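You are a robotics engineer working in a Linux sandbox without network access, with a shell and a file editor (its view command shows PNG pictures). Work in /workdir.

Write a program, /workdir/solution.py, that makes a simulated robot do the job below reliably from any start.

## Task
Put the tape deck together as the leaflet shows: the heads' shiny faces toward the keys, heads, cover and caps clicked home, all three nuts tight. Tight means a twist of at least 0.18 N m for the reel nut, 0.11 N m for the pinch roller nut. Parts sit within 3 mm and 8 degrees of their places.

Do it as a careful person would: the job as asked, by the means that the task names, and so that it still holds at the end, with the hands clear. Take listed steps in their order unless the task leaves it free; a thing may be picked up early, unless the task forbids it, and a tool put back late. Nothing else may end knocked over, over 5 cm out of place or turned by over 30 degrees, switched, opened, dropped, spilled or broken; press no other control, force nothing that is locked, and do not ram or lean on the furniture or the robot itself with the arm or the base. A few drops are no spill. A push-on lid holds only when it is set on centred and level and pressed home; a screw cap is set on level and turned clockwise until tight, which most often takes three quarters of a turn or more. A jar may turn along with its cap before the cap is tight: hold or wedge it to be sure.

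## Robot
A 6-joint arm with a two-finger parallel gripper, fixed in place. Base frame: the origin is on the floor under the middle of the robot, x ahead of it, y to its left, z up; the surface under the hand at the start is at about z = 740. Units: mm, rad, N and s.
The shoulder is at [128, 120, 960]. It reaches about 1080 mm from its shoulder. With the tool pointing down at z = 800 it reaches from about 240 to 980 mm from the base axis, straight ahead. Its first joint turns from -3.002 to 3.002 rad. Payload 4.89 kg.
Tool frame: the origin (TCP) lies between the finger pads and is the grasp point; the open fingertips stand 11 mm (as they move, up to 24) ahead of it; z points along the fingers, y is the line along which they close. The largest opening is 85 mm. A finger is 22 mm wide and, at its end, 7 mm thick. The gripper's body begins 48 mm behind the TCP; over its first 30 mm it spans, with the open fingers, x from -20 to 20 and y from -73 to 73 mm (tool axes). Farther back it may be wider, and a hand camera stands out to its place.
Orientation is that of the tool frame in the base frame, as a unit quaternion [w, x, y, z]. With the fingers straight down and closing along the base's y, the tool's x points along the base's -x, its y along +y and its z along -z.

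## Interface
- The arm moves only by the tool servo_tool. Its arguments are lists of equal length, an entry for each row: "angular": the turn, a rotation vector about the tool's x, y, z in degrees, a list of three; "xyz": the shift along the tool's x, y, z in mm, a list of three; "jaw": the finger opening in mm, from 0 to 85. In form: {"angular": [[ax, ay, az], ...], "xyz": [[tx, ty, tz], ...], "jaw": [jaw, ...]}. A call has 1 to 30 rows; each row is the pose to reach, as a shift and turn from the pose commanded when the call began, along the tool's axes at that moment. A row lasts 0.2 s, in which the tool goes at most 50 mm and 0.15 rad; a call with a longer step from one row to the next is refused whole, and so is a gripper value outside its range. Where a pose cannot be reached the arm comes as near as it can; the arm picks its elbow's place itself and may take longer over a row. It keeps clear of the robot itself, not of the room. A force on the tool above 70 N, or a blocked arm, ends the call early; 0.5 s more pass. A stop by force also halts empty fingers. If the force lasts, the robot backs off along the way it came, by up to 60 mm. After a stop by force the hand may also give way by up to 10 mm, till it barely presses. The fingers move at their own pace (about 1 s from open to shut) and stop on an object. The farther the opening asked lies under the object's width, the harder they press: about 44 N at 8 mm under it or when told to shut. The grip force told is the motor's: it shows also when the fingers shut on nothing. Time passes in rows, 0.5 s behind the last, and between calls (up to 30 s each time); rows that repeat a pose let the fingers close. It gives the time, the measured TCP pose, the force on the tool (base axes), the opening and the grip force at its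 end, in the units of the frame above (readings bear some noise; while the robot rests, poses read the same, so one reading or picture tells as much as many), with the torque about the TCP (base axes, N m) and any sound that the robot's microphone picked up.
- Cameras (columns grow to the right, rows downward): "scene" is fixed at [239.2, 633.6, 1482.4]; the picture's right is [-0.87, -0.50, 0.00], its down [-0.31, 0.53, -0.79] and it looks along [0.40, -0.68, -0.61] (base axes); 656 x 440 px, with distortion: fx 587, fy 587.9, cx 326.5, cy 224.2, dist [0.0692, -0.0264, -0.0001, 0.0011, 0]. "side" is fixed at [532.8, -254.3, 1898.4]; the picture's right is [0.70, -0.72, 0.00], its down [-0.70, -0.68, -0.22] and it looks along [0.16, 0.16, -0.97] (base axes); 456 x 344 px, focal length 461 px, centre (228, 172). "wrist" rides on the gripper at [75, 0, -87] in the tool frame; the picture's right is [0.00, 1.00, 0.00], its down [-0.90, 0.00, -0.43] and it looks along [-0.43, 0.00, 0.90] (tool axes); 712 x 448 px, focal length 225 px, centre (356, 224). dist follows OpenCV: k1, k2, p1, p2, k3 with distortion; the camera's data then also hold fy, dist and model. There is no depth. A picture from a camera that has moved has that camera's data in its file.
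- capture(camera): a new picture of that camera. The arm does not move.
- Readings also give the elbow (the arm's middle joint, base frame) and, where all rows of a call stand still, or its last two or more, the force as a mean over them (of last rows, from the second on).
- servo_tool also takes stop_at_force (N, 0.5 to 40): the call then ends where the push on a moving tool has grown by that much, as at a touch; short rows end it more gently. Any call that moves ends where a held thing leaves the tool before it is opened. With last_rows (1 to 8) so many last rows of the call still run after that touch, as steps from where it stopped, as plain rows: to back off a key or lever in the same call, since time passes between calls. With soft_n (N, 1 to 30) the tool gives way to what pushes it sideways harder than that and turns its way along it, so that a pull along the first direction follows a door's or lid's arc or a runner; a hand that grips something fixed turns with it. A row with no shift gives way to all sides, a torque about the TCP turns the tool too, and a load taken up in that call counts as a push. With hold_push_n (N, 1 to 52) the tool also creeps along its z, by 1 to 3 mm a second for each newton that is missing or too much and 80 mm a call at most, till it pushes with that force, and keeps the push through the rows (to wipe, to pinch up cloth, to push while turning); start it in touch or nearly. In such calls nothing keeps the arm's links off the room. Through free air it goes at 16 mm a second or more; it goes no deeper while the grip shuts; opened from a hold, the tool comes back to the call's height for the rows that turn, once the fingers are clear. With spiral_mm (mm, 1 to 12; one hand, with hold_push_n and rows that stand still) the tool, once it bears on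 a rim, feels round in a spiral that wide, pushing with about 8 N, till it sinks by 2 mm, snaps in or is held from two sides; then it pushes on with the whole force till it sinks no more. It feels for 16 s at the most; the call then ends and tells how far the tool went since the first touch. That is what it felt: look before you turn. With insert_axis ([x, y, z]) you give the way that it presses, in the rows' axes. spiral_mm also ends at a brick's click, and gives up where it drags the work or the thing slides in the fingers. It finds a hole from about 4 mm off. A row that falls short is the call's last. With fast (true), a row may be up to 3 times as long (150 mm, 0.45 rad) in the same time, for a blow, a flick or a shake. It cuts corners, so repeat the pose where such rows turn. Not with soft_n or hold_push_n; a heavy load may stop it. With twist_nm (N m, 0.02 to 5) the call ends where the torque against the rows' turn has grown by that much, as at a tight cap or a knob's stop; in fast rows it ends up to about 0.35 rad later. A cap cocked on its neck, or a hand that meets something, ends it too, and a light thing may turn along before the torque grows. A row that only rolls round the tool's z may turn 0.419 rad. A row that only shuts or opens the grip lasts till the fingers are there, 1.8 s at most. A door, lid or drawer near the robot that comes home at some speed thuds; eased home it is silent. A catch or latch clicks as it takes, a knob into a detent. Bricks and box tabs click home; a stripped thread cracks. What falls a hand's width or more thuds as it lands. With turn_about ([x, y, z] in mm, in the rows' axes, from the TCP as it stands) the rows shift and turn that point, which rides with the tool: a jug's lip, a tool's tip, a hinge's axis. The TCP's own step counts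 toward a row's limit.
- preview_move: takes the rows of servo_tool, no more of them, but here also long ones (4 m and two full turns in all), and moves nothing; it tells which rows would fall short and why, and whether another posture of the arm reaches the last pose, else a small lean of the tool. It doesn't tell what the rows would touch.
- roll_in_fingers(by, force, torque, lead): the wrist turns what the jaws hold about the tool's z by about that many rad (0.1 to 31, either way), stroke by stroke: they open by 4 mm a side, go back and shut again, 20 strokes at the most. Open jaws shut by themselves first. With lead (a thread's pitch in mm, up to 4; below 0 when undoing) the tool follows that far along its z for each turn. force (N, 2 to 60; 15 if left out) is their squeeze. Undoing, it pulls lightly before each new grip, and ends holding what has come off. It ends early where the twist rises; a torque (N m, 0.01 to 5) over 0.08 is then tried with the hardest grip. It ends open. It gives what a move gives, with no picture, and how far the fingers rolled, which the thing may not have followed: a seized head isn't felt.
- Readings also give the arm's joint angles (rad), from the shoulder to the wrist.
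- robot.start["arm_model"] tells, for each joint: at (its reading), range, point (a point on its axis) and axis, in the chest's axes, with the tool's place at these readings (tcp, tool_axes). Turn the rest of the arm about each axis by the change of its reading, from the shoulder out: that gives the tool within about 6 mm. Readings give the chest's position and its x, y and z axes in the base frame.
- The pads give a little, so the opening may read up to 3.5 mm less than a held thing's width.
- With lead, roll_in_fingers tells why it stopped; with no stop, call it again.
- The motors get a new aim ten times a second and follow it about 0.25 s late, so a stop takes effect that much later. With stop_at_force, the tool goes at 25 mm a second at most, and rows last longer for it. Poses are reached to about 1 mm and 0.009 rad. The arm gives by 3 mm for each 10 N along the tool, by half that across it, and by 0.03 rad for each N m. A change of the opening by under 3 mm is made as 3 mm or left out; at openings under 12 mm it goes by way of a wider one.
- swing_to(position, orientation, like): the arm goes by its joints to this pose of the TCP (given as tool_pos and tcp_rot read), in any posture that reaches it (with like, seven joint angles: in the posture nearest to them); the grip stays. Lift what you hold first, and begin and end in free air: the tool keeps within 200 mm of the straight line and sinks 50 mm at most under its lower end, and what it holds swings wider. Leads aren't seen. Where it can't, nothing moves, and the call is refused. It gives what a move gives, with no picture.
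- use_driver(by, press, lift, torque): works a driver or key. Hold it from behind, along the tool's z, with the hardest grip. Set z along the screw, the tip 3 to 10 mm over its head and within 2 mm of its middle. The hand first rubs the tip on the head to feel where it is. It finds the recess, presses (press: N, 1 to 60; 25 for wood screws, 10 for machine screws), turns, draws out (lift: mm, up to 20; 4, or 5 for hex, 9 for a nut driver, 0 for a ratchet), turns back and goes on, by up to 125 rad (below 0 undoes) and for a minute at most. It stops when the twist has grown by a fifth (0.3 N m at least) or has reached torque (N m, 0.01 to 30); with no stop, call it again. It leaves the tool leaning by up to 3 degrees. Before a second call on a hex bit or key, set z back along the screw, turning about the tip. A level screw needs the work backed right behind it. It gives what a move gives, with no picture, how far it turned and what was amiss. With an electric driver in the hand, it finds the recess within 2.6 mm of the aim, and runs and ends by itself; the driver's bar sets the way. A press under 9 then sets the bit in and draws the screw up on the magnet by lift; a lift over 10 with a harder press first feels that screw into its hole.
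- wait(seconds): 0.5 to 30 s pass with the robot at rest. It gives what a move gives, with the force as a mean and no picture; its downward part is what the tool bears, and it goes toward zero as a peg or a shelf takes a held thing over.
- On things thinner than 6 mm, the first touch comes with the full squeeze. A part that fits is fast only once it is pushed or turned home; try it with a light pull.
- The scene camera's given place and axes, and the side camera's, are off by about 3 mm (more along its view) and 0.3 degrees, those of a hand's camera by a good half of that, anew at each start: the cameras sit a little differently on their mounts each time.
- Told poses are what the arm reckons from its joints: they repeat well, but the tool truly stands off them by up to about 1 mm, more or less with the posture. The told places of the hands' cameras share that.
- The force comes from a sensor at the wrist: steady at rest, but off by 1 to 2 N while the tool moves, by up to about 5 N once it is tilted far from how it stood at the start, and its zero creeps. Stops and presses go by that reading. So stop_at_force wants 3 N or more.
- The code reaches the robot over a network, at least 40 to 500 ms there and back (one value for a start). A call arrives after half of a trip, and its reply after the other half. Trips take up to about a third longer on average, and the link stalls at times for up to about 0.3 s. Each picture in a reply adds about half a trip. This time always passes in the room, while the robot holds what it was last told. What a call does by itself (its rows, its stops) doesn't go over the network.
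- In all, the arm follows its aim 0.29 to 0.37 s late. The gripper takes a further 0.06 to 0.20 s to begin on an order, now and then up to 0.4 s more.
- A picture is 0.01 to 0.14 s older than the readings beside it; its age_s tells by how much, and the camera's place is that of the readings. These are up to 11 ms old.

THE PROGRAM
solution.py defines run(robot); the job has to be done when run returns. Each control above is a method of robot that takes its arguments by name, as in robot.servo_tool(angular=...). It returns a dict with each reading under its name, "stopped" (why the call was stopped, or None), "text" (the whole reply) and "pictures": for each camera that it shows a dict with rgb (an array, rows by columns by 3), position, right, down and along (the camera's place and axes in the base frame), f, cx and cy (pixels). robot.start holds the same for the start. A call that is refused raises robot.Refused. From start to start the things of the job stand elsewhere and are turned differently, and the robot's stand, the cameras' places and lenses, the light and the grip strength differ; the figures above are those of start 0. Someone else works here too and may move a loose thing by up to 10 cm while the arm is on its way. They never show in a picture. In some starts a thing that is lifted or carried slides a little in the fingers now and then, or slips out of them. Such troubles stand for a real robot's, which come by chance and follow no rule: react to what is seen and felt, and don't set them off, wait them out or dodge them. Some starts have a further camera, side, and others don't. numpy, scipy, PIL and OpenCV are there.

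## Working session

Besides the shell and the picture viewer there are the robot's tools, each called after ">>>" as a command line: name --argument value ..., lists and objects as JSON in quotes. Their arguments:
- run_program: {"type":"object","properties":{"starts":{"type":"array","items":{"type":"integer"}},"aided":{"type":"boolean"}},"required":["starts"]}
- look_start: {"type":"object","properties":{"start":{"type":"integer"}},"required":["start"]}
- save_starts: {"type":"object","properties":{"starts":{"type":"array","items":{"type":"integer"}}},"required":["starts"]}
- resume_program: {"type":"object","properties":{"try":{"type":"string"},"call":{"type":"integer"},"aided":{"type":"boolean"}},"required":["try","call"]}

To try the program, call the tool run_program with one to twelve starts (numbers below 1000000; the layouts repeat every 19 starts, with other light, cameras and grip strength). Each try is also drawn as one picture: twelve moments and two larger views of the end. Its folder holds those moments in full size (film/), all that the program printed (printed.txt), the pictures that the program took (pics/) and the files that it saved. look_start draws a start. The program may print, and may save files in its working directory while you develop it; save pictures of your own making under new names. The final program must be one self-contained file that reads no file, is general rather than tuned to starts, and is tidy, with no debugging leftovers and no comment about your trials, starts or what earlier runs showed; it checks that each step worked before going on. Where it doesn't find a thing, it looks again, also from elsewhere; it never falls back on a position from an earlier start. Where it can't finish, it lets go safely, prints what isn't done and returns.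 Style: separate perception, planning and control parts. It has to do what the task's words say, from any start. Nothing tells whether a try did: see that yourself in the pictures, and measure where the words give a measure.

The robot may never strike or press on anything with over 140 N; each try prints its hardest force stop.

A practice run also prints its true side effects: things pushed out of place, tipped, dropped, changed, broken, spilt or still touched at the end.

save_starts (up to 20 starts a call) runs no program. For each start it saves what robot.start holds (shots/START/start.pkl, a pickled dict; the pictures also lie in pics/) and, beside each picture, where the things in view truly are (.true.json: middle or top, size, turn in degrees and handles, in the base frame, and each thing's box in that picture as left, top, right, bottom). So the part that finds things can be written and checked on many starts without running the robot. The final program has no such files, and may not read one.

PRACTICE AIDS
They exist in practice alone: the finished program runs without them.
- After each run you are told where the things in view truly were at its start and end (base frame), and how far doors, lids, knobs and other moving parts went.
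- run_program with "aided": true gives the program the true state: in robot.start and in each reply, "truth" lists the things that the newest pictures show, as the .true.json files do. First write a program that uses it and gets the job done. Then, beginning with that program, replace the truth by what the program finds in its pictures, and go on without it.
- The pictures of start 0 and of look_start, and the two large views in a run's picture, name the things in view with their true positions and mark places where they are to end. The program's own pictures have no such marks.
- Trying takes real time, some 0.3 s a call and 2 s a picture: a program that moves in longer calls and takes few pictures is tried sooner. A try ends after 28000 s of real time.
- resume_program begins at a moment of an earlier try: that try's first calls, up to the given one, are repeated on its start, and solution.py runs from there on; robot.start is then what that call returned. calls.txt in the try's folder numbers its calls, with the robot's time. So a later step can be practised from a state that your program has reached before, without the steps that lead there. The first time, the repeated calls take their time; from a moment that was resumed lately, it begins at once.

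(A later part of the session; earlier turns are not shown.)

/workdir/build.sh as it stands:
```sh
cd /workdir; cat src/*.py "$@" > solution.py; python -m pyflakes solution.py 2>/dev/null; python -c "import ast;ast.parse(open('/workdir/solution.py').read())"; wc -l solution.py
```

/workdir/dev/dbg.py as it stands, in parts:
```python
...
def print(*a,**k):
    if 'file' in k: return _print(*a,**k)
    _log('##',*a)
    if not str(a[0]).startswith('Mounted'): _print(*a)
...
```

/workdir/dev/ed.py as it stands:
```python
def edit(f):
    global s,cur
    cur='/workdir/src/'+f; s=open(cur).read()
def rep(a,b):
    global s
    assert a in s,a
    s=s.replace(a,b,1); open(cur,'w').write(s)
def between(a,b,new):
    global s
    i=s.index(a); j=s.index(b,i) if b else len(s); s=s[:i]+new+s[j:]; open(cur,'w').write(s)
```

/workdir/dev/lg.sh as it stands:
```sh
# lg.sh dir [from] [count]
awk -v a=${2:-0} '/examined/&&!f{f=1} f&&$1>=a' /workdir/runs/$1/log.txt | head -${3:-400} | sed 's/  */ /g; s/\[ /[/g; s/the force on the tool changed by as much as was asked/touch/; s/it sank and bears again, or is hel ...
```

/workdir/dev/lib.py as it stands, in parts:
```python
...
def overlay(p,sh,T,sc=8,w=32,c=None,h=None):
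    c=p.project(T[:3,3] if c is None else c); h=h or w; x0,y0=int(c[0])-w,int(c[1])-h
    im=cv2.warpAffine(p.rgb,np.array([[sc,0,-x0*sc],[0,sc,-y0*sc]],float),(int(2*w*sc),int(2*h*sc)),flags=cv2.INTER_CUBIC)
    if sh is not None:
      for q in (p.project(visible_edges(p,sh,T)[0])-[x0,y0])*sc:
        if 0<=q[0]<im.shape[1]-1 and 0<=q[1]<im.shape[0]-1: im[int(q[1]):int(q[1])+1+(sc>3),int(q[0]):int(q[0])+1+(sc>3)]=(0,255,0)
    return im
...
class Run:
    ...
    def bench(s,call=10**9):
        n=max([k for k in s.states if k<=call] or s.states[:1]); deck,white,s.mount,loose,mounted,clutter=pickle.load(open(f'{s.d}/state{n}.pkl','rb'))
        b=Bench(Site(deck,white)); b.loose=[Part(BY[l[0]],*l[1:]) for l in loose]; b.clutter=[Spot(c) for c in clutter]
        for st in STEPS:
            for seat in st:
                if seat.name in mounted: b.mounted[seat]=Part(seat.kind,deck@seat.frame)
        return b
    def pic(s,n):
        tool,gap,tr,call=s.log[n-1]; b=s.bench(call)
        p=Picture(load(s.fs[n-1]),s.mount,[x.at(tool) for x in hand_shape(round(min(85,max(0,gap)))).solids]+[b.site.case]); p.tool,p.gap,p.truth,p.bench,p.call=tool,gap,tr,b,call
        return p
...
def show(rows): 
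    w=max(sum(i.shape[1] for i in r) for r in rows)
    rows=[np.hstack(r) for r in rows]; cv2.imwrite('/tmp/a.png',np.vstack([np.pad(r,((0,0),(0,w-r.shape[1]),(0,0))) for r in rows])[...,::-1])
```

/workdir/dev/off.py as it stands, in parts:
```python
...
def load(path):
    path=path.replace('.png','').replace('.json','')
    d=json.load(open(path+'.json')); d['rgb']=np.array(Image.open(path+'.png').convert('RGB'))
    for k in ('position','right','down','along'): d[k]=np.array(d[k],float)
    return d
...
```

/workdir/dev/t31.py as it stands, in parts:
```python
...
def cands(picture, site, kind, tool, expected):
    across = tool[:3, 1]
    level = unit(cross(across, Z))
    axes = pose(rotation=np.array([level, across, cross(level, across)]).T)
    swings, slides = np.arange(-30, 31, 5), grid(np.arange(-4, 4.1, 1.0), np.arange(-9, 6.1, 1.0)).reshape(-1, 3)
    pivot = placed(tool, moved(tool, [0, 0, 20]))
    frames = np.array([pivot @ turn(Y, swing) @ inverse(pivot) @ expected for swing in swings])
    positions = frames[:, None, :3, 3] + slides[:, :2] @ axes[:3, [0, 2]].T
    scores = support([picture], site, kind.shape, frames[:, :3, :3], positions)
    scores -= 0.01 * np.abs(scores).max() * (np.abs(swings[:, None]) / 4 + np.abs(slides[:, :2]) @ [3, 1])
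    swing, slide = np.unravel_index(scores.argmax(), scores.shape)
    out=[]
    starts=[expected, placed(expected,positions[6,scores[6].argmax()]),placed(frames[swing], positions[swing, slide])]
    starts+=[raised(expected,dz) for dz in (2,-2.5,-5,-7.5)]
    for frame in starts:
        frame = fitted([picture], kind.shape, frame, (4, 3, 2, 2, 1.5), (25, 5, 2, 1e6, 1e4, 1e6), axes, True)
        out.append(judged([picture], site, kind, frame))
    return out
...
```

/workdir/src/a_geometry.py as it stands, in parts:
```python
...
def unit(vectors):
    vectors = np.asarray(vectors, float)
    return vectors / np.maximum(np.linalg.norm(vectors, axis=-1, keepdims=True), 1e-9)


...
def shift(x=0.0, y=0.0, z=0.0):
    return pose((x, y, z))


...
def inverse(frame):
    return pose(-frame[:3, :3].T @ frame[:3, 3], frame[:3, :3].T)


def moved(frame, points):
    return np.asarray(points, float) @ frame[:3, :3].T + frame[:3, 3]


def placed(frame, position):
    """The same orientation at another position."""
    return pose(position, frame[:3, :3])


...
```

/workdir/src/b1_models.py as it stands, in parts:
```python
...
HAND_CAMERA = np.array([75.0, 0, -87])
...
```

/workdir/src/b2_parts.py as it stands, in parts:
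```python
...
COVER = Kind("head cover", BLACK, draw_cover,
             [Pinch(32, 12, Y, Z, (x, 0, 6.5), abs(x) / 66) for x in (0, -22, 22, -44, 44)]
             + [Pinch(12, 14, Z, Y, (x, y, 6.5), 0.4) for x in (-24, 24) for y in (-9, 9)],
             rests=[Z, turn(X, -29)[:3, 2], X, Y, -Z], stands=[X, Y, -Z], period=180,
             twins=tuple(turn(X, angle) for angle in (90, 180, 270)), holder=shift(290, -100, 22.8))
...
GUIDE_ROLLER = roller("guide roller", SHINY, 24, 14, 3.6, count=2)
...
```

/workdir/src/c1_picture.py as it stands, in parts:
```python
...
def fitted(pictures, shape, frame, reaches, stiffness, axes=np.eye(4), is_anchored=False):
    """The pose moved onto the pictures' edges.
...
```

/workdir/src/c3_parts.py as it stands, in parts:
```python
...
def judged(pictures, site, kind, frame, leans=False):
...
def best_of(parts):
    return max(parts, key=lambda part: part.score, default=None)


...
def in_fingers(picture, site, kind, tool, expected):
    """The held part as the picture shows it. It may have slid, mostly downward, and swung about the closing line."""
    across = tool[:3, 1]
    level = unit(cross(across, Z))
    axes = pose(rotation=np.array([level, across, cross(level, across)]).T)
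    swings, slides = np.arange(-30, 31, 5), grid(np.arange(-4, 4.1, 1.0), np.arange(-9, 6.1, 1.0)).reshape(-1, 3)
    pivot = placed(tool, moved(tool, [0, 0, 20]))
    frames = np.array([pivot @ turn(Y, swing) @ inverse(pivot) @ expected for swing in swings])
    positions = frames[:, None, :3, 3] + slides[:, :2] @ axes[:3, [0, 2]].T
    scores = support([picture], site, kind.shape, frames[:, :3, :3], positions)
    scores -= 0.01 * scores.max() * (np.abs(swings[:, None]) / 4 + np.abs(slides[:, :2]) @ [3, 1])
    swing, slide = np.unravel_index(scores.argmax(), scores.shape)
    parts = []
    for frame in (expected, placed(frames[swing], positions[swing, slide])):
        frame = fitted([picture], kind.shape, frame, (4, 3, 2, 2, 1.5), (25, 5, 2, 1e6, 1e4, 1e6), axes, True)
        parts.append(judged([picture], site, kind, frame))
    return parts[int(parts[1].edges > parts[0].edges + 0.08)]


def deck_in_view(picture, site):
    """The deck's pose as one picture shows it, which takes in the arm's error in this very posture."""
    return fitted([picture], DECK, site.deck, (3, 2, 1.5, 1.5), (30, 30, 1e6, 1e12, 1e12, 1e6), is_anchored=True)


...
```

```bash
cd /workdir && python - <<'E'
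exec(open('dev/ed.py').read())
edit('c3_parts.py')
between("    swing, slide = np.unravel_index(scores.argmax(), scores.shape)\n    parts = []","def deck_in_view",'''    swing, slide = np.unravel_index(scores.argmax(), scores.shape)
    unswung = len(swings) // 2
    parts = []
    for doubt, frame in ((0, expected), (0.04, placed(expected, positions[unswung, scores[unswung].argmax()])),
                         (0.16, placed(frames[swing], positions[swing, slide]))):
        frame = fitted([picture], kind.shape, frame, (4, 3, 2, 2, 1.5), (25, 5, 2, 1e6, 1e4, 1e6), axes, True)
        parts.append(judged([picture], site, kind, frame))
        parts[-1].score = parts[-1].edges - doubt
    return best_of(parts)


''')
rep("scores -= 0.01 * scores.max() *","scores -= 0.01 * np.abs(scores).max() *")
E
python - <<'E'
import pickle,numpy as np
res=pickle.load(open('/tmp/inh.pkl','rb'))
for r in res:
    c=r[4]
    if c[2][0][4]>5 and c[2][1]>max(c[0][1],c[1][1]-.04)+.03: print(r[:3],np.round(c[2][0],1),np.round(r[3],1),[round(float(x[1]),2) for x in c[:3]])
E
cat dev/x_nut.py | head -40; cat dev/t10.py
```

```text
('017_start23', 94, 'head cover') [-3.6 -0.6  1.2  2.8 16.3] [-14.6  -1.3  -4.9 -13.6   0. ] [0.24, 0.24, 0.39]
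('017_start24', 201, 'reel nut') [ 0.1 -0.3 -0.2 -3.7  5.3] [ 0.3  0.6  0.6 -8.9  0. ] [0.54, 0.54, 0.68]


def run(robot):
    import pickle
    np.set_printoptions(suppress=True, precision=1, linewidth=200)
    deck,white,mount,*_=pickle.load(open('/workdir/runs/015_start0/state309.pkl','rb')) if False else DATA
    arm=Arm(robot); seat=deck@STEPS[3][0].frame
    def st(tag):
        t=inverse(seat)@arm.tool
        print(tag,'t',arm.reply['time_s'],t[:3,3],'yaw',round(heading(t[:3,1])),'gap',arm.gap,'F',arm.force,np.round(arm.reply['ft_torque'],3).tolist()[2],arm.reply.get('fingers rolled'),arm.reply.get('strokes'),arm.stopped,arm.reply.get('heard'))
    st('start')
    arm.opening=29; arm.set_fingers(29)
    base=arm.tool
    def at(yaw,tip):
        opts=[seat@shift(z=tip+24.1)@tool_down(yaw-90+k) for k in (0,180)]
        return min(opts,key=lambda t:abs(roll_of(t@turn(Z,40))))
    tip=5.5-1.5
    arm.follow([raised(arm.tool,8)]); arm.follow([at(57,tip+8)]); 
    for i in range(36):
        arm.opening=29
        arm.follow([at(57,tip)],step=3); 
        if i<3: st('back')
        arm.note(robot.roll_in_fingers(by=1.4,force=20,torque=0.16,lead=1.0)); st(f'roll{i}')
        if arm.stopped: break
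        tip=max(tip-0.22,-1.5)
    arm.opening=29
    arm.follow([raised(arm.tool,30)],step=10)
exec(open('/workdir/dev/lib.py').read())
for s in map(int,sys.argv[1:]):
    site,ps=loadsite(f'011_start{s}'); t00=time.time()
    spots=find_spots(ps[4:16],site); tr=truth(s); got=[]
    for c,r,pics in groups(ps):
        sp=min(spots,key=lambda q:np.linalg.norm(q.middle-c)); t0=time.time()
        if np.linalg.norm(sp.middle-c)>15: print('  nospot',c); continue
        for r in recognise(pics,site,sp,[k for k in KINDS for _ in range(k.count)]):
            off={'head':-4,'cover':-4}.get(r.kind.name.split()[-1],0); cc=moved(r.frame,[0,0,off]); tl=angle_between(r.frame[:3,2],Z)
            t=min(tr,key=lambda t:np.linalg.norm(cc-t['centre'])); d=cc-t['centre']; got.append((r,t))
            if r.kind is PINCH_NUT and np.linalg.norm(d)>15: print('   nut',cc,round(tl),f'{r.score:.0f} {r.edges:.2f} {r.colour:.2f}'); continue
            if t['name']!=r.kind.name or np.linalg.norm(d)>2.6 or abs(tl-t['tilt'])>5 or r.edges+.4*r.colour<0.45:
                print('  ',r.kind.name,'|',t['name'],cc,d,round(tl),t['tilt'],f'{r.score:.0f} {r.edges:.2f} {r.colour:.2f} {time.time()-t0:.1f}s')
        [p.tidy() for p in pics]
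    print(s,'missing',[(t['name'],t['centre']) for t in tr if not any(t is u and r.kind.name==t['name'] for r,u in got)],f'{time.time()-t00:.0f}s',len(got),flush=True)
    pickle.dump([(r.kind.name,r.frame,r.leans) for r,u in got],open(f'/tmp/parts{s}.pkl','wb'))
```

```bash
cd /workdir && sed -i 's/(0.16, placed(frames\[swing\]/(0.12, placed(frames[swing]/' src/c3_parts.py && grep -h -B4 -A7 "left the tool" runs/01[2-7]_*/log.txt | sed 's/  */ /g' | grep -E "PLAN|took|left the tool|add|--" | cut -c1-175; grep -l "left the tool" runs/01[2-7]_*/log.txt; ls runs
```

```text
331 PLAN pinch roller nut [ 714. -144.8 831.7] up[-0. -0. 10.] s81 e0.58 c0.10 -> pinch roller nut up[ 0. -0. 1.] lean 0>0 tip[0. 0. 1.8] cost 4.4 cpu 95
337 t 790.8 [ 714. -145.2 882.8] F [ 0.2 0. -0.4] gap 0.0 r 3: the held thing left the tool 
376 add roller cap [650.7 -46.9 757.6] up[ 8. -0. -5.] s45 e0.47 c-0.10 leans False
376 add roller cap [653.4 -21.3 758.1] up[ 8. -0. 6.] s43 e0.45 c0.02 leans False
--
280 PLAN head cover [605.2 249.4 752.7] up[ 0. 0. -10.] s777 e0.68 c0.62 -> [584.6 144.2 799. ] up[1. 0. 0.] lean 30>60 tip[-3.1 0. 5.9] cost 20.7 cpu 99
286 took gap 31.9
287 t 627.0 [594.2 161.1 832.9] F [-0.4 -0.4 0.3] gap 0.0 r 19: the held thing left the tool 
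287 travel failed [594.2 161.1 832.9] [592. 157.1 829.9] stopped in row 19: the held thing left the tool; the commanded pose is now the measured one
302 add head cover [571.2 104.5 756. ] up[-0. 10. 0.] s635 e0.58 c0.50 True
302 PLAN head cover [571.2 104.5 756. ] up[-0. 10. 0.] s635 e0.58 c0.50 -> [598.7 130.1 799. ] up[1. 0. 0.] lean 45>45 tip[-28.2 -4.8 6.5] cost 16.5 cpu 102
308 took gap 12.1
--
185 PLAN record head [491.9 164.2 748. ] up[10. -0. 0.] s133 e0.53 c0.64 -> [394.4 291.3 748. ] up[1. 0. 0.] lean 5>5 tip[-3. 0. 0.3] cost 20.7 cpu 71
191 took gap 18.0
192 t 389.8 [408.5 274.6 790.7] F [ 0.4 0.6 -0.5] gap 0.0 r 29: the held thing left the tool 
192 travel failed [408.5 274.6 790.7] [396.7 291.3 790.8] stopped in row 29: the held thing left the tool; the commanded pose is now the measured one
207 add record head [408.6 269.7 749. ] up[ 0. 0. -10.] s108 e0.44 c0.56 True
207 PLAN record head [408.6 269.7 749. ] up[ 0. 0. -10.] s108 e0.44 c0.56 -> [394.4 291.3 748. ] up[1. 0. 0.] lean 35>55 tip[3.6 0. 0.1] cost 29.4 cpu 81
213 took gap 18.0
214 t 434.7 [414.5 291.6 789.1] F [-1.3 -0.2 2.7] gap 0.0 r 20: the held thing left the tool 
214 travel failed [414.5 291.6 789.1] [414.1 291.3 787. ] stopped in row 20: the held thing left the tool; the commanded pose is now the measured one
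235 add record head [387.2 294.3 748. ] up[10. 0. -0.] s103 e0.43 c0.60 True
235 PLAN record head [387.2 294.3 748. ] up[10. 0. -0.] s103 e0.43 c0.60 -> record head up[-0. -0. 1.] lean 55>35 tip[1.7 0. 2.5] cost 15.6 cpu 88
241 took gap 18.0
--
435 PLAN roller cap [ 611.6 -338.7 755. ] up[ 0. 0. -10.] s86 e0.54 c0.59 -> [ 494.7 -348.7 749.4] up[ 1. 0. -0.] lean 20>60 tip[2.8 0. 0. ] cost 34.5 cpu 122
440 t 1071.5 [ 607.9 -327.4 782.9] F [-0.3 1.2 3.1] gap 0.0 r 1: the held thing left the tool 
449 add roller cap [ 610.8 -341.5 755. ] up[ 0. 0. -10.] s88 e0.48 c0.61 True
449 PLAN roller cap [ 610.8 -341.5 755. ] up[ 0. 0. -10.] s88 e0.48 c0.61 -> [ 494.7 -348.7 749.4] up[ 1. 0. -0.] lean 20>60 tip[2.8 0. 0. ] cost 34.5 cpu 128
456 took gap 18.0
--
245 add record head [554.2 409.6 748. ] up[10. -0. -0.] s129 e0.43 c0.75 True
245 PLAN record head [554.2 409.6 748. ] up[10. -0. -0.] s129 e0.43 c0.75 -> record head up[-0. -0. 1.] lean 50>40 tip[ 2.9 0. -1.2] cost 10.3 cpu 89
251 took gap 17.9
252 t 477.4 [581. 189.5 892.2] F [-0.1 2.4 0.2] gap 0.0 thud r 15: the held thing left the tool 
252 travel failed [581. 189.5 892.2] [630.7 -68.9 861.4] stopped in row 15: the held thing left the tool; the commanded pose is now the measured one
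267 add record head [474.1 317.5 748. ] up[-10. 0. -0.] s110 e0.43 c0.68 True
267 PLAN record head [474.1 317.5 748. ] up[-10. 0. -0.] s110 e0.43 c0.68 -> record head up[-0. -0. 1.] lean 55>35 tip[-1.7 0. 2.5] cost 15.6 cpu 95
273 took gap 17.9
--
440 PLAN pinch roller nut [ 611.7 -144.3 830.7] up[-0. 0. 10.] s71 e0.55 c0.13 -> pinch roller nut up[-0. 0. 1.] lean 0>0 tip[0. 0. 1.8] cost 4.4 cpu 126
446 t 1074.2 [ 611.2 -144.1 881.6] F [-0.3 0.5 -0.5] gap 0.0 r 3: the held thing left the tool 
--
365 add playback head [683.6 -32.5 833.8] up[-0. -2. 10.] s31 e0.33 c0.05 leans True
365 PLAN playback head [683.6 -32.5 833.8] up[-0. -2. 10.] s31 e0.33 c0.05 leans -> [486. 60. 748.] up[1. 0. 0.] lean 43>50 tip[ 2.9 0. -1.2] cost 23.3 cpu 164
371 t 751.1 [685.5 -51.4 872.9] F [0.1 2.3 0.3] gap 0.0 r 3: the held thing left the tool 
386 add playback head [692.1 -19.9 826. ] up[-10. 0. 0.] s168 e0.59 c0.35 True
386 PLAN playback head [692.1 -19.9 826. ] up[-10. 0. 0.] s168 e0.59 c0.35 -> [486. 60. 748.] up[-1. 0. 0.] lean 0>0 tip[ 4. 0. -3.] cost 22.2 cpu 186
392 took gap 18.0
runs/015_start0/log.txt
runs/015_start26/log.txt
runs/015_start46/log.txt
runs/015_start68/log.txt
runs/017_start24/log.txt
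002_start1
003_start0
004_start0
005_start0
006_start0
007_start0
008_start0
009_start0
010_start0
010_start13
010_start7
010_start8
011_start0
011_start1
011_start11
011_start13
011_start15
011_start17
011_start2
011_start3
011_start4
011_start7
011_start8
011_start9
013_start0
014_start0
014_start1
014_start13
014_start5
014_start6
014_start7
015_start0
015_start21
015_start26
015_start46
015_start68
015_start93
016_start0
017_start20
017_start22
017_start23
017_start24
017_start25
017_start28
```

```bash
cd /workdir && sh build.sh dev/dbg.py
```

```text
2287 solution.py
```

>>> run_program --starts '[29,31,32,33,34,35,37]' --aided true

```text
start 29: the program ran to its end; ended at 470 s after 254 calls; force stops 0; side effects: none; picture: runs/018_start29/film.png
truly, at the start (base frame, mm): reel platter middle [667.0, 202.0, 754.0], turned -90.0 degrees; supply reel middle [763.0, 302.0, 755.0], turned -90.0 degrees; guide roller middle [574.0, 426.0, 747.0], turned 121.0 degrees; reel platter middle [667.0, -242.0, 754.0], turned -90.0 degrees; take-up reel middle [763.0, -342.0, 755.0], turned -90.0 degrees; guide roller middle [439.0, -304.0, 747.0], turned 152.0 degrees; capstan sleeve middle [443.0, 148.0, 750.0], turned 54.0 degrees; pinch roller middle [519.0, -413.0, 755.0], turned -85.0 degrees; reel nut middle [653.0, 325.0, 757.0], turned -90.0 degrees; roller cap middle [595.0, 290.0, 755.0], turned -90.0 degrees; reel nut middle [653.0, -365.0, 757.0], turned -90.0 degrees; roller cap middle [424.0, -139.0, 746.0], turned -27.0 degrees; erase head middle [555.0, 162.0, 757.0], turned -30.0 degrees; record head middle [448.0, 198.0, 748.0], turned -102.0 degrees; playback head middle [478.0, 294.0, 748.0], turned 26.0 degrees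; head cover middle [474.0, -57.0, 757.0], turned 87.0 degrees
truly, at the end (base frame, mm): reel platter middle [667.0, 202.0, 754.0], turned -90.0 degrees; supply reel middle [763.0, 302.0, 755.0], turned -90.0 degrees; guide roller middle [574.0, 426.0, 747.0], turned 121.0 degrees; reel platter middle [667.0, -242.0, 754.0], turned -90.0 degrees; take-up reel middle [763.0, -342.0, 755.0], turned -90.0 degrees; guide roller middle [439.0, -304.0, 747.0], turned 152.0 degrees; capstan sleeve middle [443.0, 148.0, 750.0], turned 54.0 degrees; pinch roller middle [519.0, -413.0, 755.0], turned -85.0 degrees; reel nut middle [653.0, 325.0, 757.0], turned -90.0 degrees; roller cap middle [595.0, 290.0, 755.0], turned -90.0 degrees; reel nut middle [653.0, -365.0, 757.0], turned -90.0 degrees; roller cap middle [424.0, -139.0, 746.0], turned -27.0 degrees; erase head middle [591.0, 42.0, 826.0], turned -104.0 degrees; record head middle [448.0, 198.0, 748.0], turned -102.0 degrees; playback head middle [478.0, 294.0, 748.0], turned 26.0 degrees; head cover middle [474.0, -57.0, 757.0], turned 87.0 degrees
Again: the erase head left the fingers
Stopped: the erase head was not found
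Not done: erase head, record head, playback head, head cover, capstan sleeve, pinch roller, pinch roller nut, left guide roller, right guide roller, left roller cap, right roller cap, left reel platter, right reel platter, supply reel, take-up reel, left reel nut, right reel nut

start 31: the program ran to its end; ended at 1558 s after 604 calls; force stops 0; side effects: none; picture: runs/018_start31/film.png
truly, at the start (base frame, mm): reel platter middle [717.0, 202.0, 754.0], turned -90.0 degrees; supply reel middle [813.0, 302.0, 755.0], turned -90.0 degrees; guide roller middle [639.0, 439.0, 747.0], turned -39.0 degrees; reel platter middle [717.0, -242.0, 754.0], turned -90.0 degrees; take-up reel middle [892.0, -334.0, 754.0], turned 91.0 degrees; guide roller middle [536.0, -309.0, 752.0], turned 165.0 degrees; capstan sleeve middle [550.0, 325.0, 759.0], turned 101.0 degrees; pinch roller middle [505.0, -63.0, 746.0], turned -67.0 degrees; reel nut middle [703.0, 325.0, 757.0], turned -90.0 degrees; roller cap middle [457.0, 136.0, 746.0], turned -168.0 degrees; reel nut middle [443.0, -369.0, 748.0], turned -160.0 degrees; roller cap middle [597.0, -210.0, 755.0], turned 84.0 degrees; erase head middle [529.0, 296.0, 748.0], turned -169.0 degrees; record head middle [621.0, 300.0, 757.0], turned -90.0 degrees; playback head middle [589.0, 163.0, 757.0], turned 26.0 degrees; head cover middle [585.0, -310.0, 767.0], turned -90.0 degrees
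truly, at the end (base frame, mm): reel platter middle [738.0, 52.0, 815.0], turned 48.0 degrees; supply reel middle [737.0, 52.0, 826.0], turned -91.0 degrees; guide roller middle [636.0, 106.0, 817.0], turned 58.0 degrees; reel platter middle [737.0, -93.0, 815.0], turned 47.0 degrees; take-up reel middle [892.0, -334.0, 754.0], turned 91.0 degrees; guide roller middle [635.0, -146.0, 817.0], turned 136.0 degrees; capstan sleeve middle [639.0, -86.0, 820.0], turned 159.0 degrees; pinch roller middle [614.0, -94.0, 816.0], turned 143.0 degrees; reel nut middle [703.0, 325.0, 757.0], turned -90.0 degrees; roller cap middle [635.0, 106.0, 831.0], turned 104.0 degrees; reel nut middle [443.0, -369.0, 748.0], turned -160.0 degrees; roller cap middle [635.0, -146.0, 831.0], turned -98.0 degrees; erase head middle [632.0, 28.0, 822.0], turned -90.0 degrees; record head middle [632.0, 0.0, 822.0], turned -90.0 degrees; playback head middle [632.0, -28.0, 822.0], turned -90.0 degrees; head cover middle [632.0, 0.0, 826.0], turned -90.0 degrees
Again: the pinch roller has moved
Stopped: the take-up reel was not found
Not done: take-up reel, left reel nut, right reel nut

start 32: the program ran to its end; ended at 1847 s after 657 calls; force stops 0; side effects: none; picture: runs/018_start32/film.png
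truly, at the start (base frame, mm): reel platter middle [767.0, 252.0, 754.0], turned -90.0 degrees; supply reel middle [863.0, 352.0, 755.0], turned -90.0 degrees; guide roller middle [604.0, 388.0, 756.0], turned 100.0 degrees; reel platter middle [767.0, -192.0, 754.0], turned -90.0 degrees; take-up reel middle [863.0, -292.0, 755.0], turned -90.0 degrees; guide roller middle [571.0, -71.0, 747.0], turned 139.0 degrees; capstan sleeve middle [496.0, 310.0, 750.0], turned 88.0 degrees; pinch roller middle [586.0, -352.0, 751.0], turned 122.0 degrees; reel nut middle [753.0, 375.0, 757.0], turned -90.0 degrees; roller cap middle [655.0, 208.0, 755.0], turned -148.0 degrees; reel nut middle [518.0, -148.0, 748.0], turned 94.0 degrees; roller cap middle [674.0, -397.0, 746.0], turned -175.0 degrees; erase head middle [543.0, 361.0, 748.0], turned -46.0 degrees; record head middle [554.0, 161.0, 748.0], turned -135.0 degrees; playback head middle [594.0, 216.0, 757.0], turned 168.0 degrees; head cover middle [581.0, -252.0, 756.0], turned 94.0 degrees
truly, at the end (base frame, mm): reel platter middle [787.0, 101.0, 815.0], turned 128.0 degrees; supply reel middle [787.0, 101.0, 826.0], turned 89.0 degrees; guide roller middle [685.0, -97.0, 817.0], turned -55.0 degrees; reel platter middle [787.0, -43.0, 815.0], turned 115.0 degrees; take-up reel middle [787.0, -42.0, 826.0], turned 90.0 degrees; guide roller middle [685.0, 155.0, 817.0], turned 53.0 degrees; capstan sleeve middle [689.0, -37.0, 820.0], turned 150.0 degrees; pinch roller middle [663.0, -44.0, 816.0], turned -57.0 degrees; reel nut middle [787.0, 101.0, 840.0], turned 166.0 degrees; roller cap middle [685.0, 155.0, 831.0], turned -149.0 degrees; reel nut middle [787.0, -43.0, 840.0], turned -12.0 degrees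; roller cap middle [685.0, -97.0, 831.0], turned -12.0 degrees; erase head middle [682.0, 77.0, 822.0], turned -90.0 degrees; record head middle [682.0, 49.0, 823.0], turned -90.0 degrees; playback head middle [682.0, 22.0, 822.0], turned -90.0 degrees; head cover middle [682.0, 49.0, 826.0], turned 90.0 degrees
Again: the take-up reel has moved
The tape deck is together.

start 33: the program ran to its end; ended at 997 s after 393 calls; force stops 0; side effects: none; picture: runs/018_start33/film.png
truly, at the start (base frame, mm): reel platter middle [767.0, 152.0, 754.0], turned -90.0 degrees; supply reel middle [863.0, 252.0, 755.0], turned -90.0 degrees; guide roller middle [495.0, 305.0, 747.0], turned 72.0 degrees; reel platter middle [767.0, -292.0, 754.0], turned -90.0 degrees; take-up reel middle [863.0, -392.0, 755.0], turned -90.0 degrees; guide roller middle [657.0, -337.0, 756.0], turned -53.0 degrees; capstan sleeve middle [587.0, 190.0, 750.0], turned 61.0 degrees; pinch roller middle [628.0, -276.0, 755.0], turned -65.0 degrees; reel nut middle [753.0, 275.0, 757.0], turned -90.0 degrees; roller cap middle [511.0, 113.0, 746.0], turned -162.0 degrees; reel nut middle [649.0, -458.0, 757.0], turned 156.0 degrees; roller cap middle [588.0, -386.0, 750.0], turned 7.0 degrees; erase head middle [556.0, 169.0, 748.0], turned -154.0 degrees; record head middle [550.0, 205.0, 748.0], turned 180.0 degrees; playback head middle [537.0, 239.0, 748.0], turned -156.0 degrees; head cover middle [557.0, -199.0, 755.0], turned -107.0 degrees
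truly, at the end (base frame, mm): reel platter middle [767.0, 152.0, 754.0], turned -90.0 degrees; supply reel middle [863.0, 252.0, 755.0], turned -90.0 degrees; guide roller middle [685.0, 55.0, 817.0], turned -72.0 degrees; reel platter middle [767.0, -292.0, 754.0], turned -90.0 degrees; take-up reel middle [863.0, -392.0, 755.0], turned -90.0 degrees; guide roller middle [479.0, -13.0, 747.0], turned 146.0 degrees; capstan sleeve middle [689.0, -137.0, 820.0], turned 139.0 degrees; pinch roller middle [664.0, -144.0, 816.0], turned -110.0 degrees; reel nut middle [753.0, 275.0, 757.0], turned -90.0 degrees; roller cap middle [511.0, 113.0, 746.0], turned -162.0 degrees; reel nut middle [649.0, -458.0, 757.0], turned 156.0 degrees; roller cap middle [587.0, -387.0, 750.0], turned 5.0 degrees; erase head middle [682.0, -23.0, 822.0], turned -90.0 degrees; record head middle [682.0, -50.0, 822.0], turned -90.0 degrees; playback head middle [682.0, -79.0, 823.0], turned -90.0 degrees; head cover middle [682.0, -50.0, 826.0], turned -90.0 degrees
Again: something lies where the guide roller was to be set down
Again: something lies where the guide roller was to be set down
Again: something lies where the guide roller was to be set down
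Stopped: the guide roller could not be set down
Not done: right guide roller, left roller cap, right roller cap, left reel platter, right reel platter, supply reel, take-up reel, left reel nut, right reel nut

start 34: the program ran to its end; ended at 1868 s after 664 calls; force stops 0; side effects: none; picture: runs/018_start34/film.png
truly, at the start (base frame, mm): reel platter middle [767.0, 202.0, 754.0], turned -90.0 degrees; supply reel middle [863.0, 302.0, 755.0], turned -90.0 degrees; guide roller middle [508.0, -22.0, 747.0], turned -73.0 degrees; reel platter middle [767.0, -242.0, 754.0], turned -90.0 degrees; take-up reel middle [863.0, -342.0, 755.0], turned -90.0 degrees; guide roller middle [658.0, -255.0, 756.0], turned 102.0 degrees; capstan sleeve middle [633.0, 176.0, 759.0], turned -157.0 degrees; pinch roller middle [629.0, -444.0, 746.0], turned -14.0 degrees; reel nut middle [753.0, 325.0, 757.0], turned -90.0 degrees; roller cap middle [611.0, 247.0, 755.0], turned 20.0 degrees; reel nut middle [753.0, -365.0, 757.0], turned -90.0 degrees; roller cap middle [532.0, -162.0, 746.0], turned 147.0 degrees; erase head middle [568.0, 227.0, 748.0], turned 109.0 degrees; record head middle [543.0, 286.0, 748.0], turned -166.0 degrees; playback head middle [586.0, 130.0, 752.0], turned 173.0 degrees; head cover middle [557.0, -307.0, 756.0], turned -109.0 degrees
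truly, at the end (base frame, mm): reel platter middle [787.0, 51.0, 815.0], turned 135.0 degrees; supply reel middle [788.0, 51.0, 826.0], turned -90.0 degrees; guide roller middle [686.0, 106.0, 817.0], turned 61.0 degrees; reel platter middle [788.0, -92.0, 815.0], turned 134.0 degrees; take-up reel middle [788.0, -93.0, 826.0], turned -91.0 degrees; guide roller middle [686.0, -147.0, 817.0], turned -99.0 degrees; capstan sleeve middle [689.0, -87.0, 820.0], turned -7.0 degrees; pinch roller middle [663.0, -95.0, 816.0], turned -89.0 degrees; reel nut middle [788.0, 51.0, 840.0], turned 162.0 degrees; roller cap middle [686.0, 105.0, 831.0], turned -76.0 degrees; reel nut middle [787.0, -93.0, 840.0], turned 162.0 degrees; roller cap middle [685.0, -147.0, 831.0], turned 35.0 degrees; erase head middle [683.0, 27.0, 822.0], turned -90.0 degrees; record head middle [683.0, -1.0, 823.0], turned -90.0 degrees; playback head middle [683.0, -29.0, 822.0], turned -90.0 degrees; head cover middle [683.0, -1.0, 826.0], turned -90.0 degrees
Again: the erase head has moved
Again: the playback head left the fingers
Again: the guide roller left the fingers
The tape deck is together.

start 35: the program ran to its end; ended at 454 s after 234 calls; force stops 0; side effects: none; picture: runs/018_start35/film.png
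truly, at the start (base frame, mm): reel platter middle [717.0, 202.0, 754.0], turned -90.0 degrees; supply reel middle [894.0, 302.0, 754.0], turned -7.0 degrees; guide roller middle [539.0, 431.0, 747.0], turned -112.0 degrees; reel platter middle [492.0, -45.0, 745.0], turned -162.0 degrees; take-up reel middle [813.0, -342.0, 755.0], turned -90.0 degrees; guide roller middle [592.0, -213.0, 756.0], turned -162.0 degrees; capstan sleeve middle [596.0, 166.0, 759.0], turned 5.0 degrees; pinch roller middle [539.0, -413.0, 753.0], turned 38.0 degrees; reel nut middle [703.0, 325.0, 757.0], turned -90.0 degrees; roller cap middle [432.0, 123.0, 746.0], turned 119.0 degrees; reel nut middle [403.0, -252.0, 748.0], turned 6.0 degrees; roller cap middle [645.0, -330.0, 755.0], turned -90.0 degrees; erase head middle [511.0, 118.0, 748.0], turned -95.0 degrees; record head middle [521.0, 292.0, 748.0], turned -61.0 degrees; playback head middle [618.0, 309.0, 757.0], turned 169.0 degrees; head cover middle [518.0, -349.0, 762.0], turned 177.0 degrees
truly, at the end (base frame, mm): reel platter middle [717.0, 202.0, 754.0], turned -90.0 degrees; supply reel middle [894.0, 302.0, 754.0], turned -7.0 degrees; guide roller middle [539.0, 431.0, 747.0], turned -112.0 degrees; reel platter middle [492.0, -45.0, 745.0], turned -162.0 degrees; take-up reel middle [813.0, -342.0, 755.0], turned -90.0 degrees; guide roller middle [592.0, -213.0, 756.0], turned -162.0 degrees; capstan sleeve middle [596.0, 166.0, 759.0], turned 5.0 degrees; pinch roller middle [539.0, -413.0, 753.0], turned 39.0 degrees; reel nut middle [703.0, 325.0, 757.0], turned -90.0 degrees; roller cap middle [432.0, 123.0, 746.0], turned 119.0 degrees; reel nut middle [394.0, -192.0, 748.0], turned 6.0 degrees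; roller cap middle [645.0, -330.0, 755.0], turned -90.0 degrees; erase head middle [632.0, 28.0, 822.0], turned -90.0 degrees; record head middle [632.0, 0.0, 822.0], turned -90.0 degrees; playback head middle [632.0, -29.0, 822.0], turned -90.0 degrees; head cover middle [421.0, 302.0, 799.0], turned -180.0 degrees
Again: the record head left the fingers
Again: something lies where the head cover was to be set down
Again: the head cover could not be carried there
Again: the head cover could not be carried there
Stopped: the head cover could not be set down
Not done: head cover, capstan sleeve, pinch roller, pinch roller nut, left guide roller, right guide roller, left roller cap, right roller cap, left reel platter, right reel platter, supply reel, take-up reel, left reel nut, right reel nut

start 37: the program ran to its end; ended at 1583 s after 567 calls; force stops 0; side effects: none; picture: runs/018_start37/film.png
truly, at the start (base frame, mm): reel platter middle [817.0, 252.0, 754.0], turned -90.0 degrees; supply reel middle [913.0, 352.0, 755.0], turned -90.0 degrees; guide roller middle [765.0, 478.0, 747.0], turned -23.0 degrees; reel platter middle [817.0, -192.0, 754.0], turned -90.0 degrees; take-up reel middle [913.0, -292.0, 755.0], turned -90.0 degrees; guide roller middle [588.0, -203.0, 747.0], turned 158.0 degrees; capstan sleeve middle [546.0, 175.0, 750.0], turned 142.0 degrees; pinch roller middle [745.0, -225.0, 755.0], turned -90.0 degrees; reel nut middle [803.0, 375.0, 757.0], turned -90.0 degrees; roller cap middle [580.0, 223.0, 746.0], turned 3.0 degrees; reel nut middle [667.0, -397.0, 748.0], turned 92.0 degrees; roller cap middle [719.0, -394.0, 746.0], turned -169.0 degrees; erase head middle [655.0, 375.0, 757.0], turned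 29.0 degrees; record head middle [718.0, 375.0, 757.0], turned 130.0 degrees; playback head middle [731.0, 218.0, 757.0], turned 40.0 degrees; head cover middle [685.0, -260.0, 767.0], turned -90.0 degrees
truly, at the end (base frame, mm): reel platter middle [838.0, 102.0, 815.0], turned 119.0 degrees; supply reel middle [838.0, 102.0, 826.0], turned 91.0 degrees; guide roller middle [735.0, 156.0, 817.0], turned -109.0 degrees; reel platter middle [838.0, -42.0, 815.0], turned 105.0 degrees; take-up reel middle [838.0, -42.0, 826.0], turned 90.0 degrees; guide roller middle [735.0, -96.0, 817.0], turned 116.0 degrees; capstan sleeve middle [739.0, -36.0, 820.0], turned -158.0 degrees; pinch roller middle [713.0, -43.0, 816.0], turned -77.0 degrees; reel nut middle [837.0, 102.0, 840.0], turned 163.0 degrees; roller cap middle [736.0, 156.0, 830.0], turned -166.0 degrees; reel nut middle [837.0, -42.0, 840.0], turned -110.0 degrees; roller cap middle [735.0, -96.0, 831.0], turned -4.0 degrees; erase head middle [732.0, 78.0, 823.0], turned -90.0 degrees; record head middle [732.0, 50.0, 822.0], turned -90.0 degrees; playback head middle [732.0, 21.0, 823.0], turned -90.0 degrees; head cover middle [732.0, 50.0, 826.0], turned -90.0 degrees
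The tape deck is together.
```

```bash
cd /workdir; W=200 sh dev/lg.sh 018_start29 0 40; echo; grep -n -E "reel|examined" runs/018_start31/log.txt | sed 's/  */ /g' | cut -c1-220 | grep -v -E "platter|nut"
```

```text
134 examined 18 missing [] clutter [([638.0, -578.0, 746.0], 115)]
134 PLAN erase head [551.5 157.4 757. ] up[10. 0. -0.] s152 e0.45 c0.54 -> [364. 358.7 748. ] up[1. 0. 0.] lean 40>40 tip[1.9 0. 2.3] cost 23.4 cpu 76
137 there True erase head [551.7 157.3 757. ] up[10. 0. -0.] s151 e0.38 c0.67 pic 68 err[-1. -1.5 0. ] tilt90
140 took gap 18.0
142 inhand [0.1 -0.1 0.8] 0 e0.40 c0.30 pic 69 err[-1.9 0.1 0.3] tilt90
142 deck [0. 0.]
144 t 282.9 [377.9 358.8 768.2] F [0.1 -1.3 1.2] gap 18.0 r 14: touch 
144 lower [0.3 -0. 0.9]
153 add erase head [365.3 357.1 748. ] up[10. 0. 0.] s152 e0.43 c0.40 True
153 PLAN erase head [365.3 357.1 748. ] up[10. 0. 0.] s152 e0.43 c0.40 -> erase head up[0. -0. 1.] lean 50>40 tip[2.9 0. -1.2] cost 10.3 cpu 79
156 there True erase head [365.3 357.8 748. ] up[10. 0. -0.] s158 e0.54 c0.67 pic 73 err[-0.7 -2. 0. ] tilt90
159 took gap 18.0
160 t 318.6 [580.7 7.9 862.2] F [-1.3 -1.2 -1.2] gap 0.0 r 27: the held thing left the tool 
160 carry failed [580.7 7.9 862.2] [581. 8. 860.8] stopped in row 27: the held thing left the tool; the commanded pose is now the measured one
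160 ## Again: the erase head left the fingers
169 examined 0 missing ['erase head'] clutter [([638.0, -578.0, 746.0], 115)]
199 examined 3 missing ['erase head'] clutter [([638.0, -580.0, 746.0], 115)]
253 examined 8 missing ['erase head'] clutter [([633.0, -565.0, 746.0], 115), ([675.0, -604.0, 746.0], 17), ([703.0, -546.0, 746.0], 10)]
253 ## Stopped: the erase head was not found
254 ## Not done: erase head, record head, playback head, head cover, capstan sleeve, pinch roller, pinch roller nut, left guide roller, right guide roller, left roller cap, right roller cap, left reel
254 cpu 103.170455491 MB 445 sim 470.2

18:141 add supply reel [812.6 301.7 755.1] up[-0. 0. 10.] s1485 e0.80 c0.59 True
20:147 examined 20 missing ['take-up reel'] clutter [([689.0, -577.0, 746.0], 114), ([886.0, -334.0, 753.0], 64), ([892.0, -266.0, 746.0], 7), ([921.0, -304.0, 746.0], 16)]
103:287 examined 2 missing ['take-up reel'] clutter [([689.0, -577.0, 746.0], 114), ([886.0, -334.0, 753.0], 64), ([892.0, -266.0, 746.0], 7), ([921.0, -304.0, 746.0], 16), ([571.0, 58.0, 814.0], 7)]
191:475 PLAN supply reel [812.6 301.7 755.1] up[-0. 0. 10.] s1485 e0.80 c0.59 -> supply reel up[0. 0. 1.] lean 0>0 tip[ 0. 0. -2.] cost 2.7 cpu 132
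192:478 there True supply reel [812.7 301.6 755.1] up[-0. 0. 10.] s1558 e0.79 c0.76 pic 139 err[-0.4 -0.3 0.1] tilt0
198:488 ## Mounted: supply reel
199:543 examined 7 missing ['take-up reel'] clutter [([571.0, 58.0, 814.0], 7), ([547.0, -17.0, 753.0], 43), ([689.0, -577.0, 746.0], 114), ([886.0, -334.0, 753.0], 65), ([892.0, -267.0, 746.0], 6), ([923.0, 255.0, 746.0
200:603 examined 7 missing ['take-up reel'] clutter [([571.0, 58.0, 814.0], 7), ([547.0, -17.0, 753.0], 43), ([892.0, -267.0, 746.0], 6), ([683.0, -563.0, 746.0], 113), ([726.0, -602.0, 746.0], 18), ([752.0, -543.0, 746.
201:603 ## Stopped: the take-up reel was not found
```

```bash
cd /workdir && W=200 sh dev/lg.sh 018_start33 366 60; echo; W=200 sh dev/lg.sh 018_start35 165 70
```

```text
367 on_seat 1 [0. -0.2 0.6] e0.66 c0.15 pic 111 err[-0.5 -0.1 1.7] tilt0
367 ## Mounted: left guide roller
367 PLAN guide roller [654.9 -338.2 761.1] up[-4. -0. 9.] s64 e0.37 c0.63 leans -> [504.7 -291. 747.1] up[0. 0. 1.] lean 18>5 tip[-0.2 0. -2. ] cost 9.6 cpu 132
370 there True guide roller [654.1 -337.7 761.1] up[-4. -0. 9.] s61 e0.30 c0.75 pic 112 err[-2.1 -1.2 5.1] tilt0
373 took gap 24.0
375 inhand [0.1 -0.6 0.2] 0 e0.22 c-0.84 pic 113 err[3.5 0.4 3.5] tilt23
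375 deck [0. 0.]
376 t 965.0 [506.5 -291.6 776.4] F [2.4 0.1 -0.6] gap 24.0 r 11: touch 
376 lower [0.1 -0.6 7.6]
377 ## Again: something lies where the guide roller was to be set down
379 inhand [0. -0.6 0.1] 0 e0.24 c-0.92 pic 114 err[3.2 -0.2 3.6] tilt23
379 deck [0. 0.]
380 t 972.7 [467. -431.5 776.6] F [2.7 0.2 0.1] gap 24.0 r 11: touch 
380 lower [0.7 -0.5 7.8]
381 ## Again: something lies where the guide roller was to be set down
383 inhand [0. -0.6 0. ] 0 e0.23 c-0.88 pic 115 err[3.2 -0.5 4.4] tilt23
383 deck [0. 0.]
384 t 981.0 [466.3 -150.9 776.6] F [1.9 0.2 -0.4] gap 24.0 r 10: touch 
384 lower [-0. 0. 7.8]
385 ## Again: something lies where the guide roller was to be set down
387 inhand [0. -0.6 0. ] 0 e0.26 c-0.62 pic 116 err[3.2 -0.5 3.5] tilt23
387 deck [0. 0.]
388 t 988.6 [485.9 -10.7 776.5] F [2.4 -0.1 0.3] gap 24.0 r 11: touch 
388 lower [-0.5 0.2 7.7]
389 ## Stopped: the guide roller could not be set down
390 t 992.3 [486.2 -11. 776. ] F [1.8 0. -0.6] gap 24.0 r 8: touch 
393 ## Not done: right guide roller, left roller cap, right roller cap, left reel platter, right reel platter, supply reel, take-up reel, left reel nut, right reel nut
393 cpu 133.374349358 MB 446 sim 996.8

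167 there True record head [520.3 291.9 748. ] up[10. -0. -0.] s103 e0.50 c0.77 pic 75 err[-0. 0.7 0. ] tilt90
170 took gap 18.0
171 t 302.9 [539.9 194.3 804.2] F [0.5 0.8 0.5] gap 0.0 r 9: the held thing left the tool 
171 carry failed [539.9 194.3 804.2] [632.2 -18.6 861.3] stopped in row 9: the held thing left the tool; the commanded pose is now the measured one
171 ## Again: the record head left the fingers
186 add record head [499.1 234. 748. ] up[-10. -0. -0.] s166 e0.43 c0.72 True
186 examined 1 missing [] clutter [([687.0, -576.0, 746.0], 114)]
186 PLAN record head [499.1 234. 748. ] up[-10. -0. -0.] s166 e0.43 c0.72 -> record head up[0. -0. 1.] lean 55>35 tip[-1.7 0. 2.5] cost 15.6 cpu 93
189 there True record head [499.7 234.4 748. ] up[-10. -0. -0.] s148 e0.58 c0.84 pic 83 err[0.1 -0.6 0. ] tilt90
192 took gap 18.0
194 inhand [0.5 -0.1 0.6] -1 e0.52 c-0.39 pic 84 err[-0.2 0.1 0.9] tilt1
194 deck [0. 0.3]
196 t 349.7 [631.8 15.9 856.3] F [-0.5 -0.1 1.7] gap 18.0 r 9: touch 
196 lower [0.1 0.2 7.4]
197 t 361.1 [634. 16.3 850.7] F [-0.5 0.3 8.6] gap 18.0 r 8: sank [2.0, 0.3, -5.5] 
197 push 9 {'spiral_mm': 2.5} at [1.6 0. 2.3]
198 t 363.4 [633.2 16.3 846.7] F [-4.3 0.8 11.5] gap 18.0 snap 
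198 push 15 {} at [0.7 -0.3 -1.5]
201 on_seat 1 [0. 0. -0.2] e0.48 c0.00 pic 85 err[0.2 -0. 0.8] tilt1
201 ## Mounted: record head
201 PLAN playback head [619.9 312.3 757. ] up[10. 0. 0.] s196 e0.53 c0.87 -> playback head up[0. -0. 1.] lean 50>40 tip[2.9 0. -1.2] cost 10.3 cpu 94
205 there True playback head [620.3 312.2 757. ] up[10. -0. 0.] s188 e0.60 c0.69 pic 86 err[-0. -0.2 0. ] tilt90
208 took gap 18.0
210 inhand [0.2 0. 0.3] 0 e0.47 c-0.11 pic 87 err[0. -0.3 0.5] tilt1
210 deck [0.4 -0. ]
212 t 390.7 [632.4 -46.8 851.6] F [1.6 0.5 0.5] gap 18.0 r 9: touch 
212 lower [-0.1 0.1 7. ]
213 t 406.0 [632.5 -48.4 842.6] F [1.1 0.4 7.2] gap 18.0 snap r 8: sank [0.5, -1.5, -8.1] 
213 push 9 {'spiral_mm': 2.5} at [-0.3 -0.9 -1.4]
216 on_seat 1 [-0. 0.4 -0.3] e0.43 c0.17 pic 88 err[0.6 1. 0.7] tilt3
216 ## Mounted: playback head
216 PLAN head cover [524.4 -349.5 767.4] up[-1. 0. 10.] s408 e0.40 c0.47 leans -> [415.2 300. 799. ] up[1. 0. 0.] lean 44>40 tip[-4.6 0. 2.6] cost 15.4 cpu 96
220 there True head cover [523.9 -348.4 767.4] up[-1. 0. 10.] s190 e0.30 c0.45 pic 89 err[6.9 -0.5 1.5] tilt6
223 took gap 32.0
227 inhand [-0.1 -0.7 -0.4] 1 e0.37 c0.38 pic 90 err[-1.5 -1.4 6.2] tilt89
227 deck [0.5 -0.1]
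229 t 445.6 [398.9 300.7 820. ] F [0. 0.9 2.1] gap 32.0 r 12: touch 
229 lower [0. -0.1 7. ]
230 ## Again: something lies where the head cover was to be set down
230 carry failed [399.2 300.8 844.5] [399. -459.2 835. ] None
230 ## Again: the head cover could not be carried there
230 carry failed [399.2 300.8 844.5] [399. -459.2 835. ] None
230 ## Again: the head cover could not be carried there
230 carry failed [399.2 300.8 844.5] [399. -459.2 835. ] None
230 ## Stopped: the head cover could not be set down
231 t 449.9 [399.2 301. 819.7] F [0.5 0.5 2.2] gap 32.0 r 7: touch 
234 ## Not done: head cover, capstan sleeve, pinch roller, pinch roller nut, left guide roller, right guide roller, left roller cap, right roller cap, left reel platter, right reel platter, supply ree
234 cpu 97.494516284 MB 446 sim 454.0
```

```bash
cd /workdir && cat > dev/t33.py <<'E'
exec(open('/workdir/dev/lib.py').read())
def pics_at(r,c,lo=1,hi=None,maxd=330):
    out=[]
    for n in range(lo,(hi or len(r.log))+1):
        tool=r.log[n-1][0]; eye=moved(tool,HAND_CAMERA); d=inverse(tool)@np.r_[c,1]; 
        v=unit(c-eye)@moved(placed(tool,[0,0,0]),[-0.43,0,0.9])
        if np.linalg.norm(eye-c)<maxd and v>0.75: out.append((n,round(np.linalg.norm(eye-c))))
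    return out
if __name__=='__main__':
  for d,c,hi in (('018_start33',[657,-337,756],70),('018_start35',[518,-349,762],70),('018_start31',[892,-334,754],80),('018_start29',[591,42,826],None)):
    r=Run(d); print(d,pics_at(r,np.array(c,float),17,hi))
E
python dev/t33.py; grep -h -E "guide" runs/018_start33/log.txt | head -3;  grep -h -E "cover" runs/018_start35/log.txt | head -2
```

```text
018_start33 [(17, 278), (18, 187), (19, 213), (20, 185), (21, 180), (25, 198), (26, 206), (27, 171), (28, 205), (29, 201), (30, 198), (32, 213), (33, 151), (34, 165), (35, 226), (36, 197), (37, 285), (41, 309), (42, 301)]
018_start35 [(17, 221), (18, 174), (19, 203), (20, 255), (21, 213), (25, 182), (26, 193), (27, 187), (30, 209), (31, 247), (35, 325)]
018_start31 [(31, 206), (32, 175), (33, 178), (35, 256), (37, 247), (38, 250), (39, 182), (40, 249)]
018_start29 [(29, 249), (30, 163), (41, 242), (42, 159), (44, 239), (45, 184), (74, 242), (75, 244), (76, 251), (77, 249), (84, 234), (87, 323), (91, 151), (92, 229), (98, 255), (112, 148), (113, 152), (114, 170), (115, 140), (116, 166), (118, 151), (119, 234)]
56 add guide roller [ 654.9 -338.2  761.1] up[-4. -0.  9.] s64 e0.37 c0.63 leans True
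146 add guide roller [494.6 304.5 747.1] up[ 0.  0. 10.] s120 e0.57 c0.67 True
354 PLAN guide roller [494.6 304.5 747.1] up[ 0.  0. 10.] s120 e0.57 c0.67 -> left guide roller up[ 0. -0.  1.] lean 0>0 tip[ 0.  0. -4.] cost 2.2 cpu 128
38 add head cover [ 524.4 -349.5  767.4] up[-1.  0. 10.] s408 e0.40 c0.47 leans True
216 PLAN head cover [ 524.4 -349.5  767.4] up[-1.  0. 10.] s408 e0.40 c0.47 leans -> [415.2 300.  799. ] up[1. 0. 0.] lean 44>40 tip[-4.6  0.   2.6] cost 15.4 cpu 96
```

```bash
cd /workdir && cat > dev/t34.py <<'E'
exec(open('/workdir/dev/lib.py').read())
rows=[]
r=Run('018_start33'); print([(n,r.log[n-1][3]) for n in range(17,40)])
b=r.bench(150); g=[p for p in b.loose if p.kind is GUIDE_ROLLER and p.leans][0]
ns=[n for n in range(17,60) if 50<=r.log[n-1][3]<=56]; print(ns)
rows.append([overlay(r.pic(n),sh,g.frame,3,35) for sh in (None,g.kind.shape) for n in ns])
r=Run('018_start35'); b=r.bench(150); g=[p for p in b.loose if p.kind is COVER][0]
ns=[n for n in range(17,60) if 32<=r.log[n-1][3]<=38]; print(ns)
rows.append([overlay(r.pic(n),g.kind.shape,g.frame,2,105,h=80) for n in ns])
r=Run('018_start31'); f=shift(892,-334,754)
rows.append([overlay(r.pic(n),None,f,2,105,h=90) for n in (31,32,33)])
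r=Run('018_start29'); f=shift(591,42,826)
rows.append([overlay(r.pic(n),None,f,3,52,h=40) for n in (74,75,76,77)])
show(rows)
E
python dev/t34.py
```

```text
[(17, 34), (18, 36), (19, 38), (20, 40), (21, 42), (22, 44), (23, 46), (24, 48), (25, 50), (26, 52), (27, 54), (28, 56), (29, 58), (30, 60), (31, 62), (32, 64), (33, 66), (34, 68), (35, 70), (36, 72), (37, 74), (38, 76), (39, 78)]
[25, 26, 27, 28]
[17, 18, 19]
```

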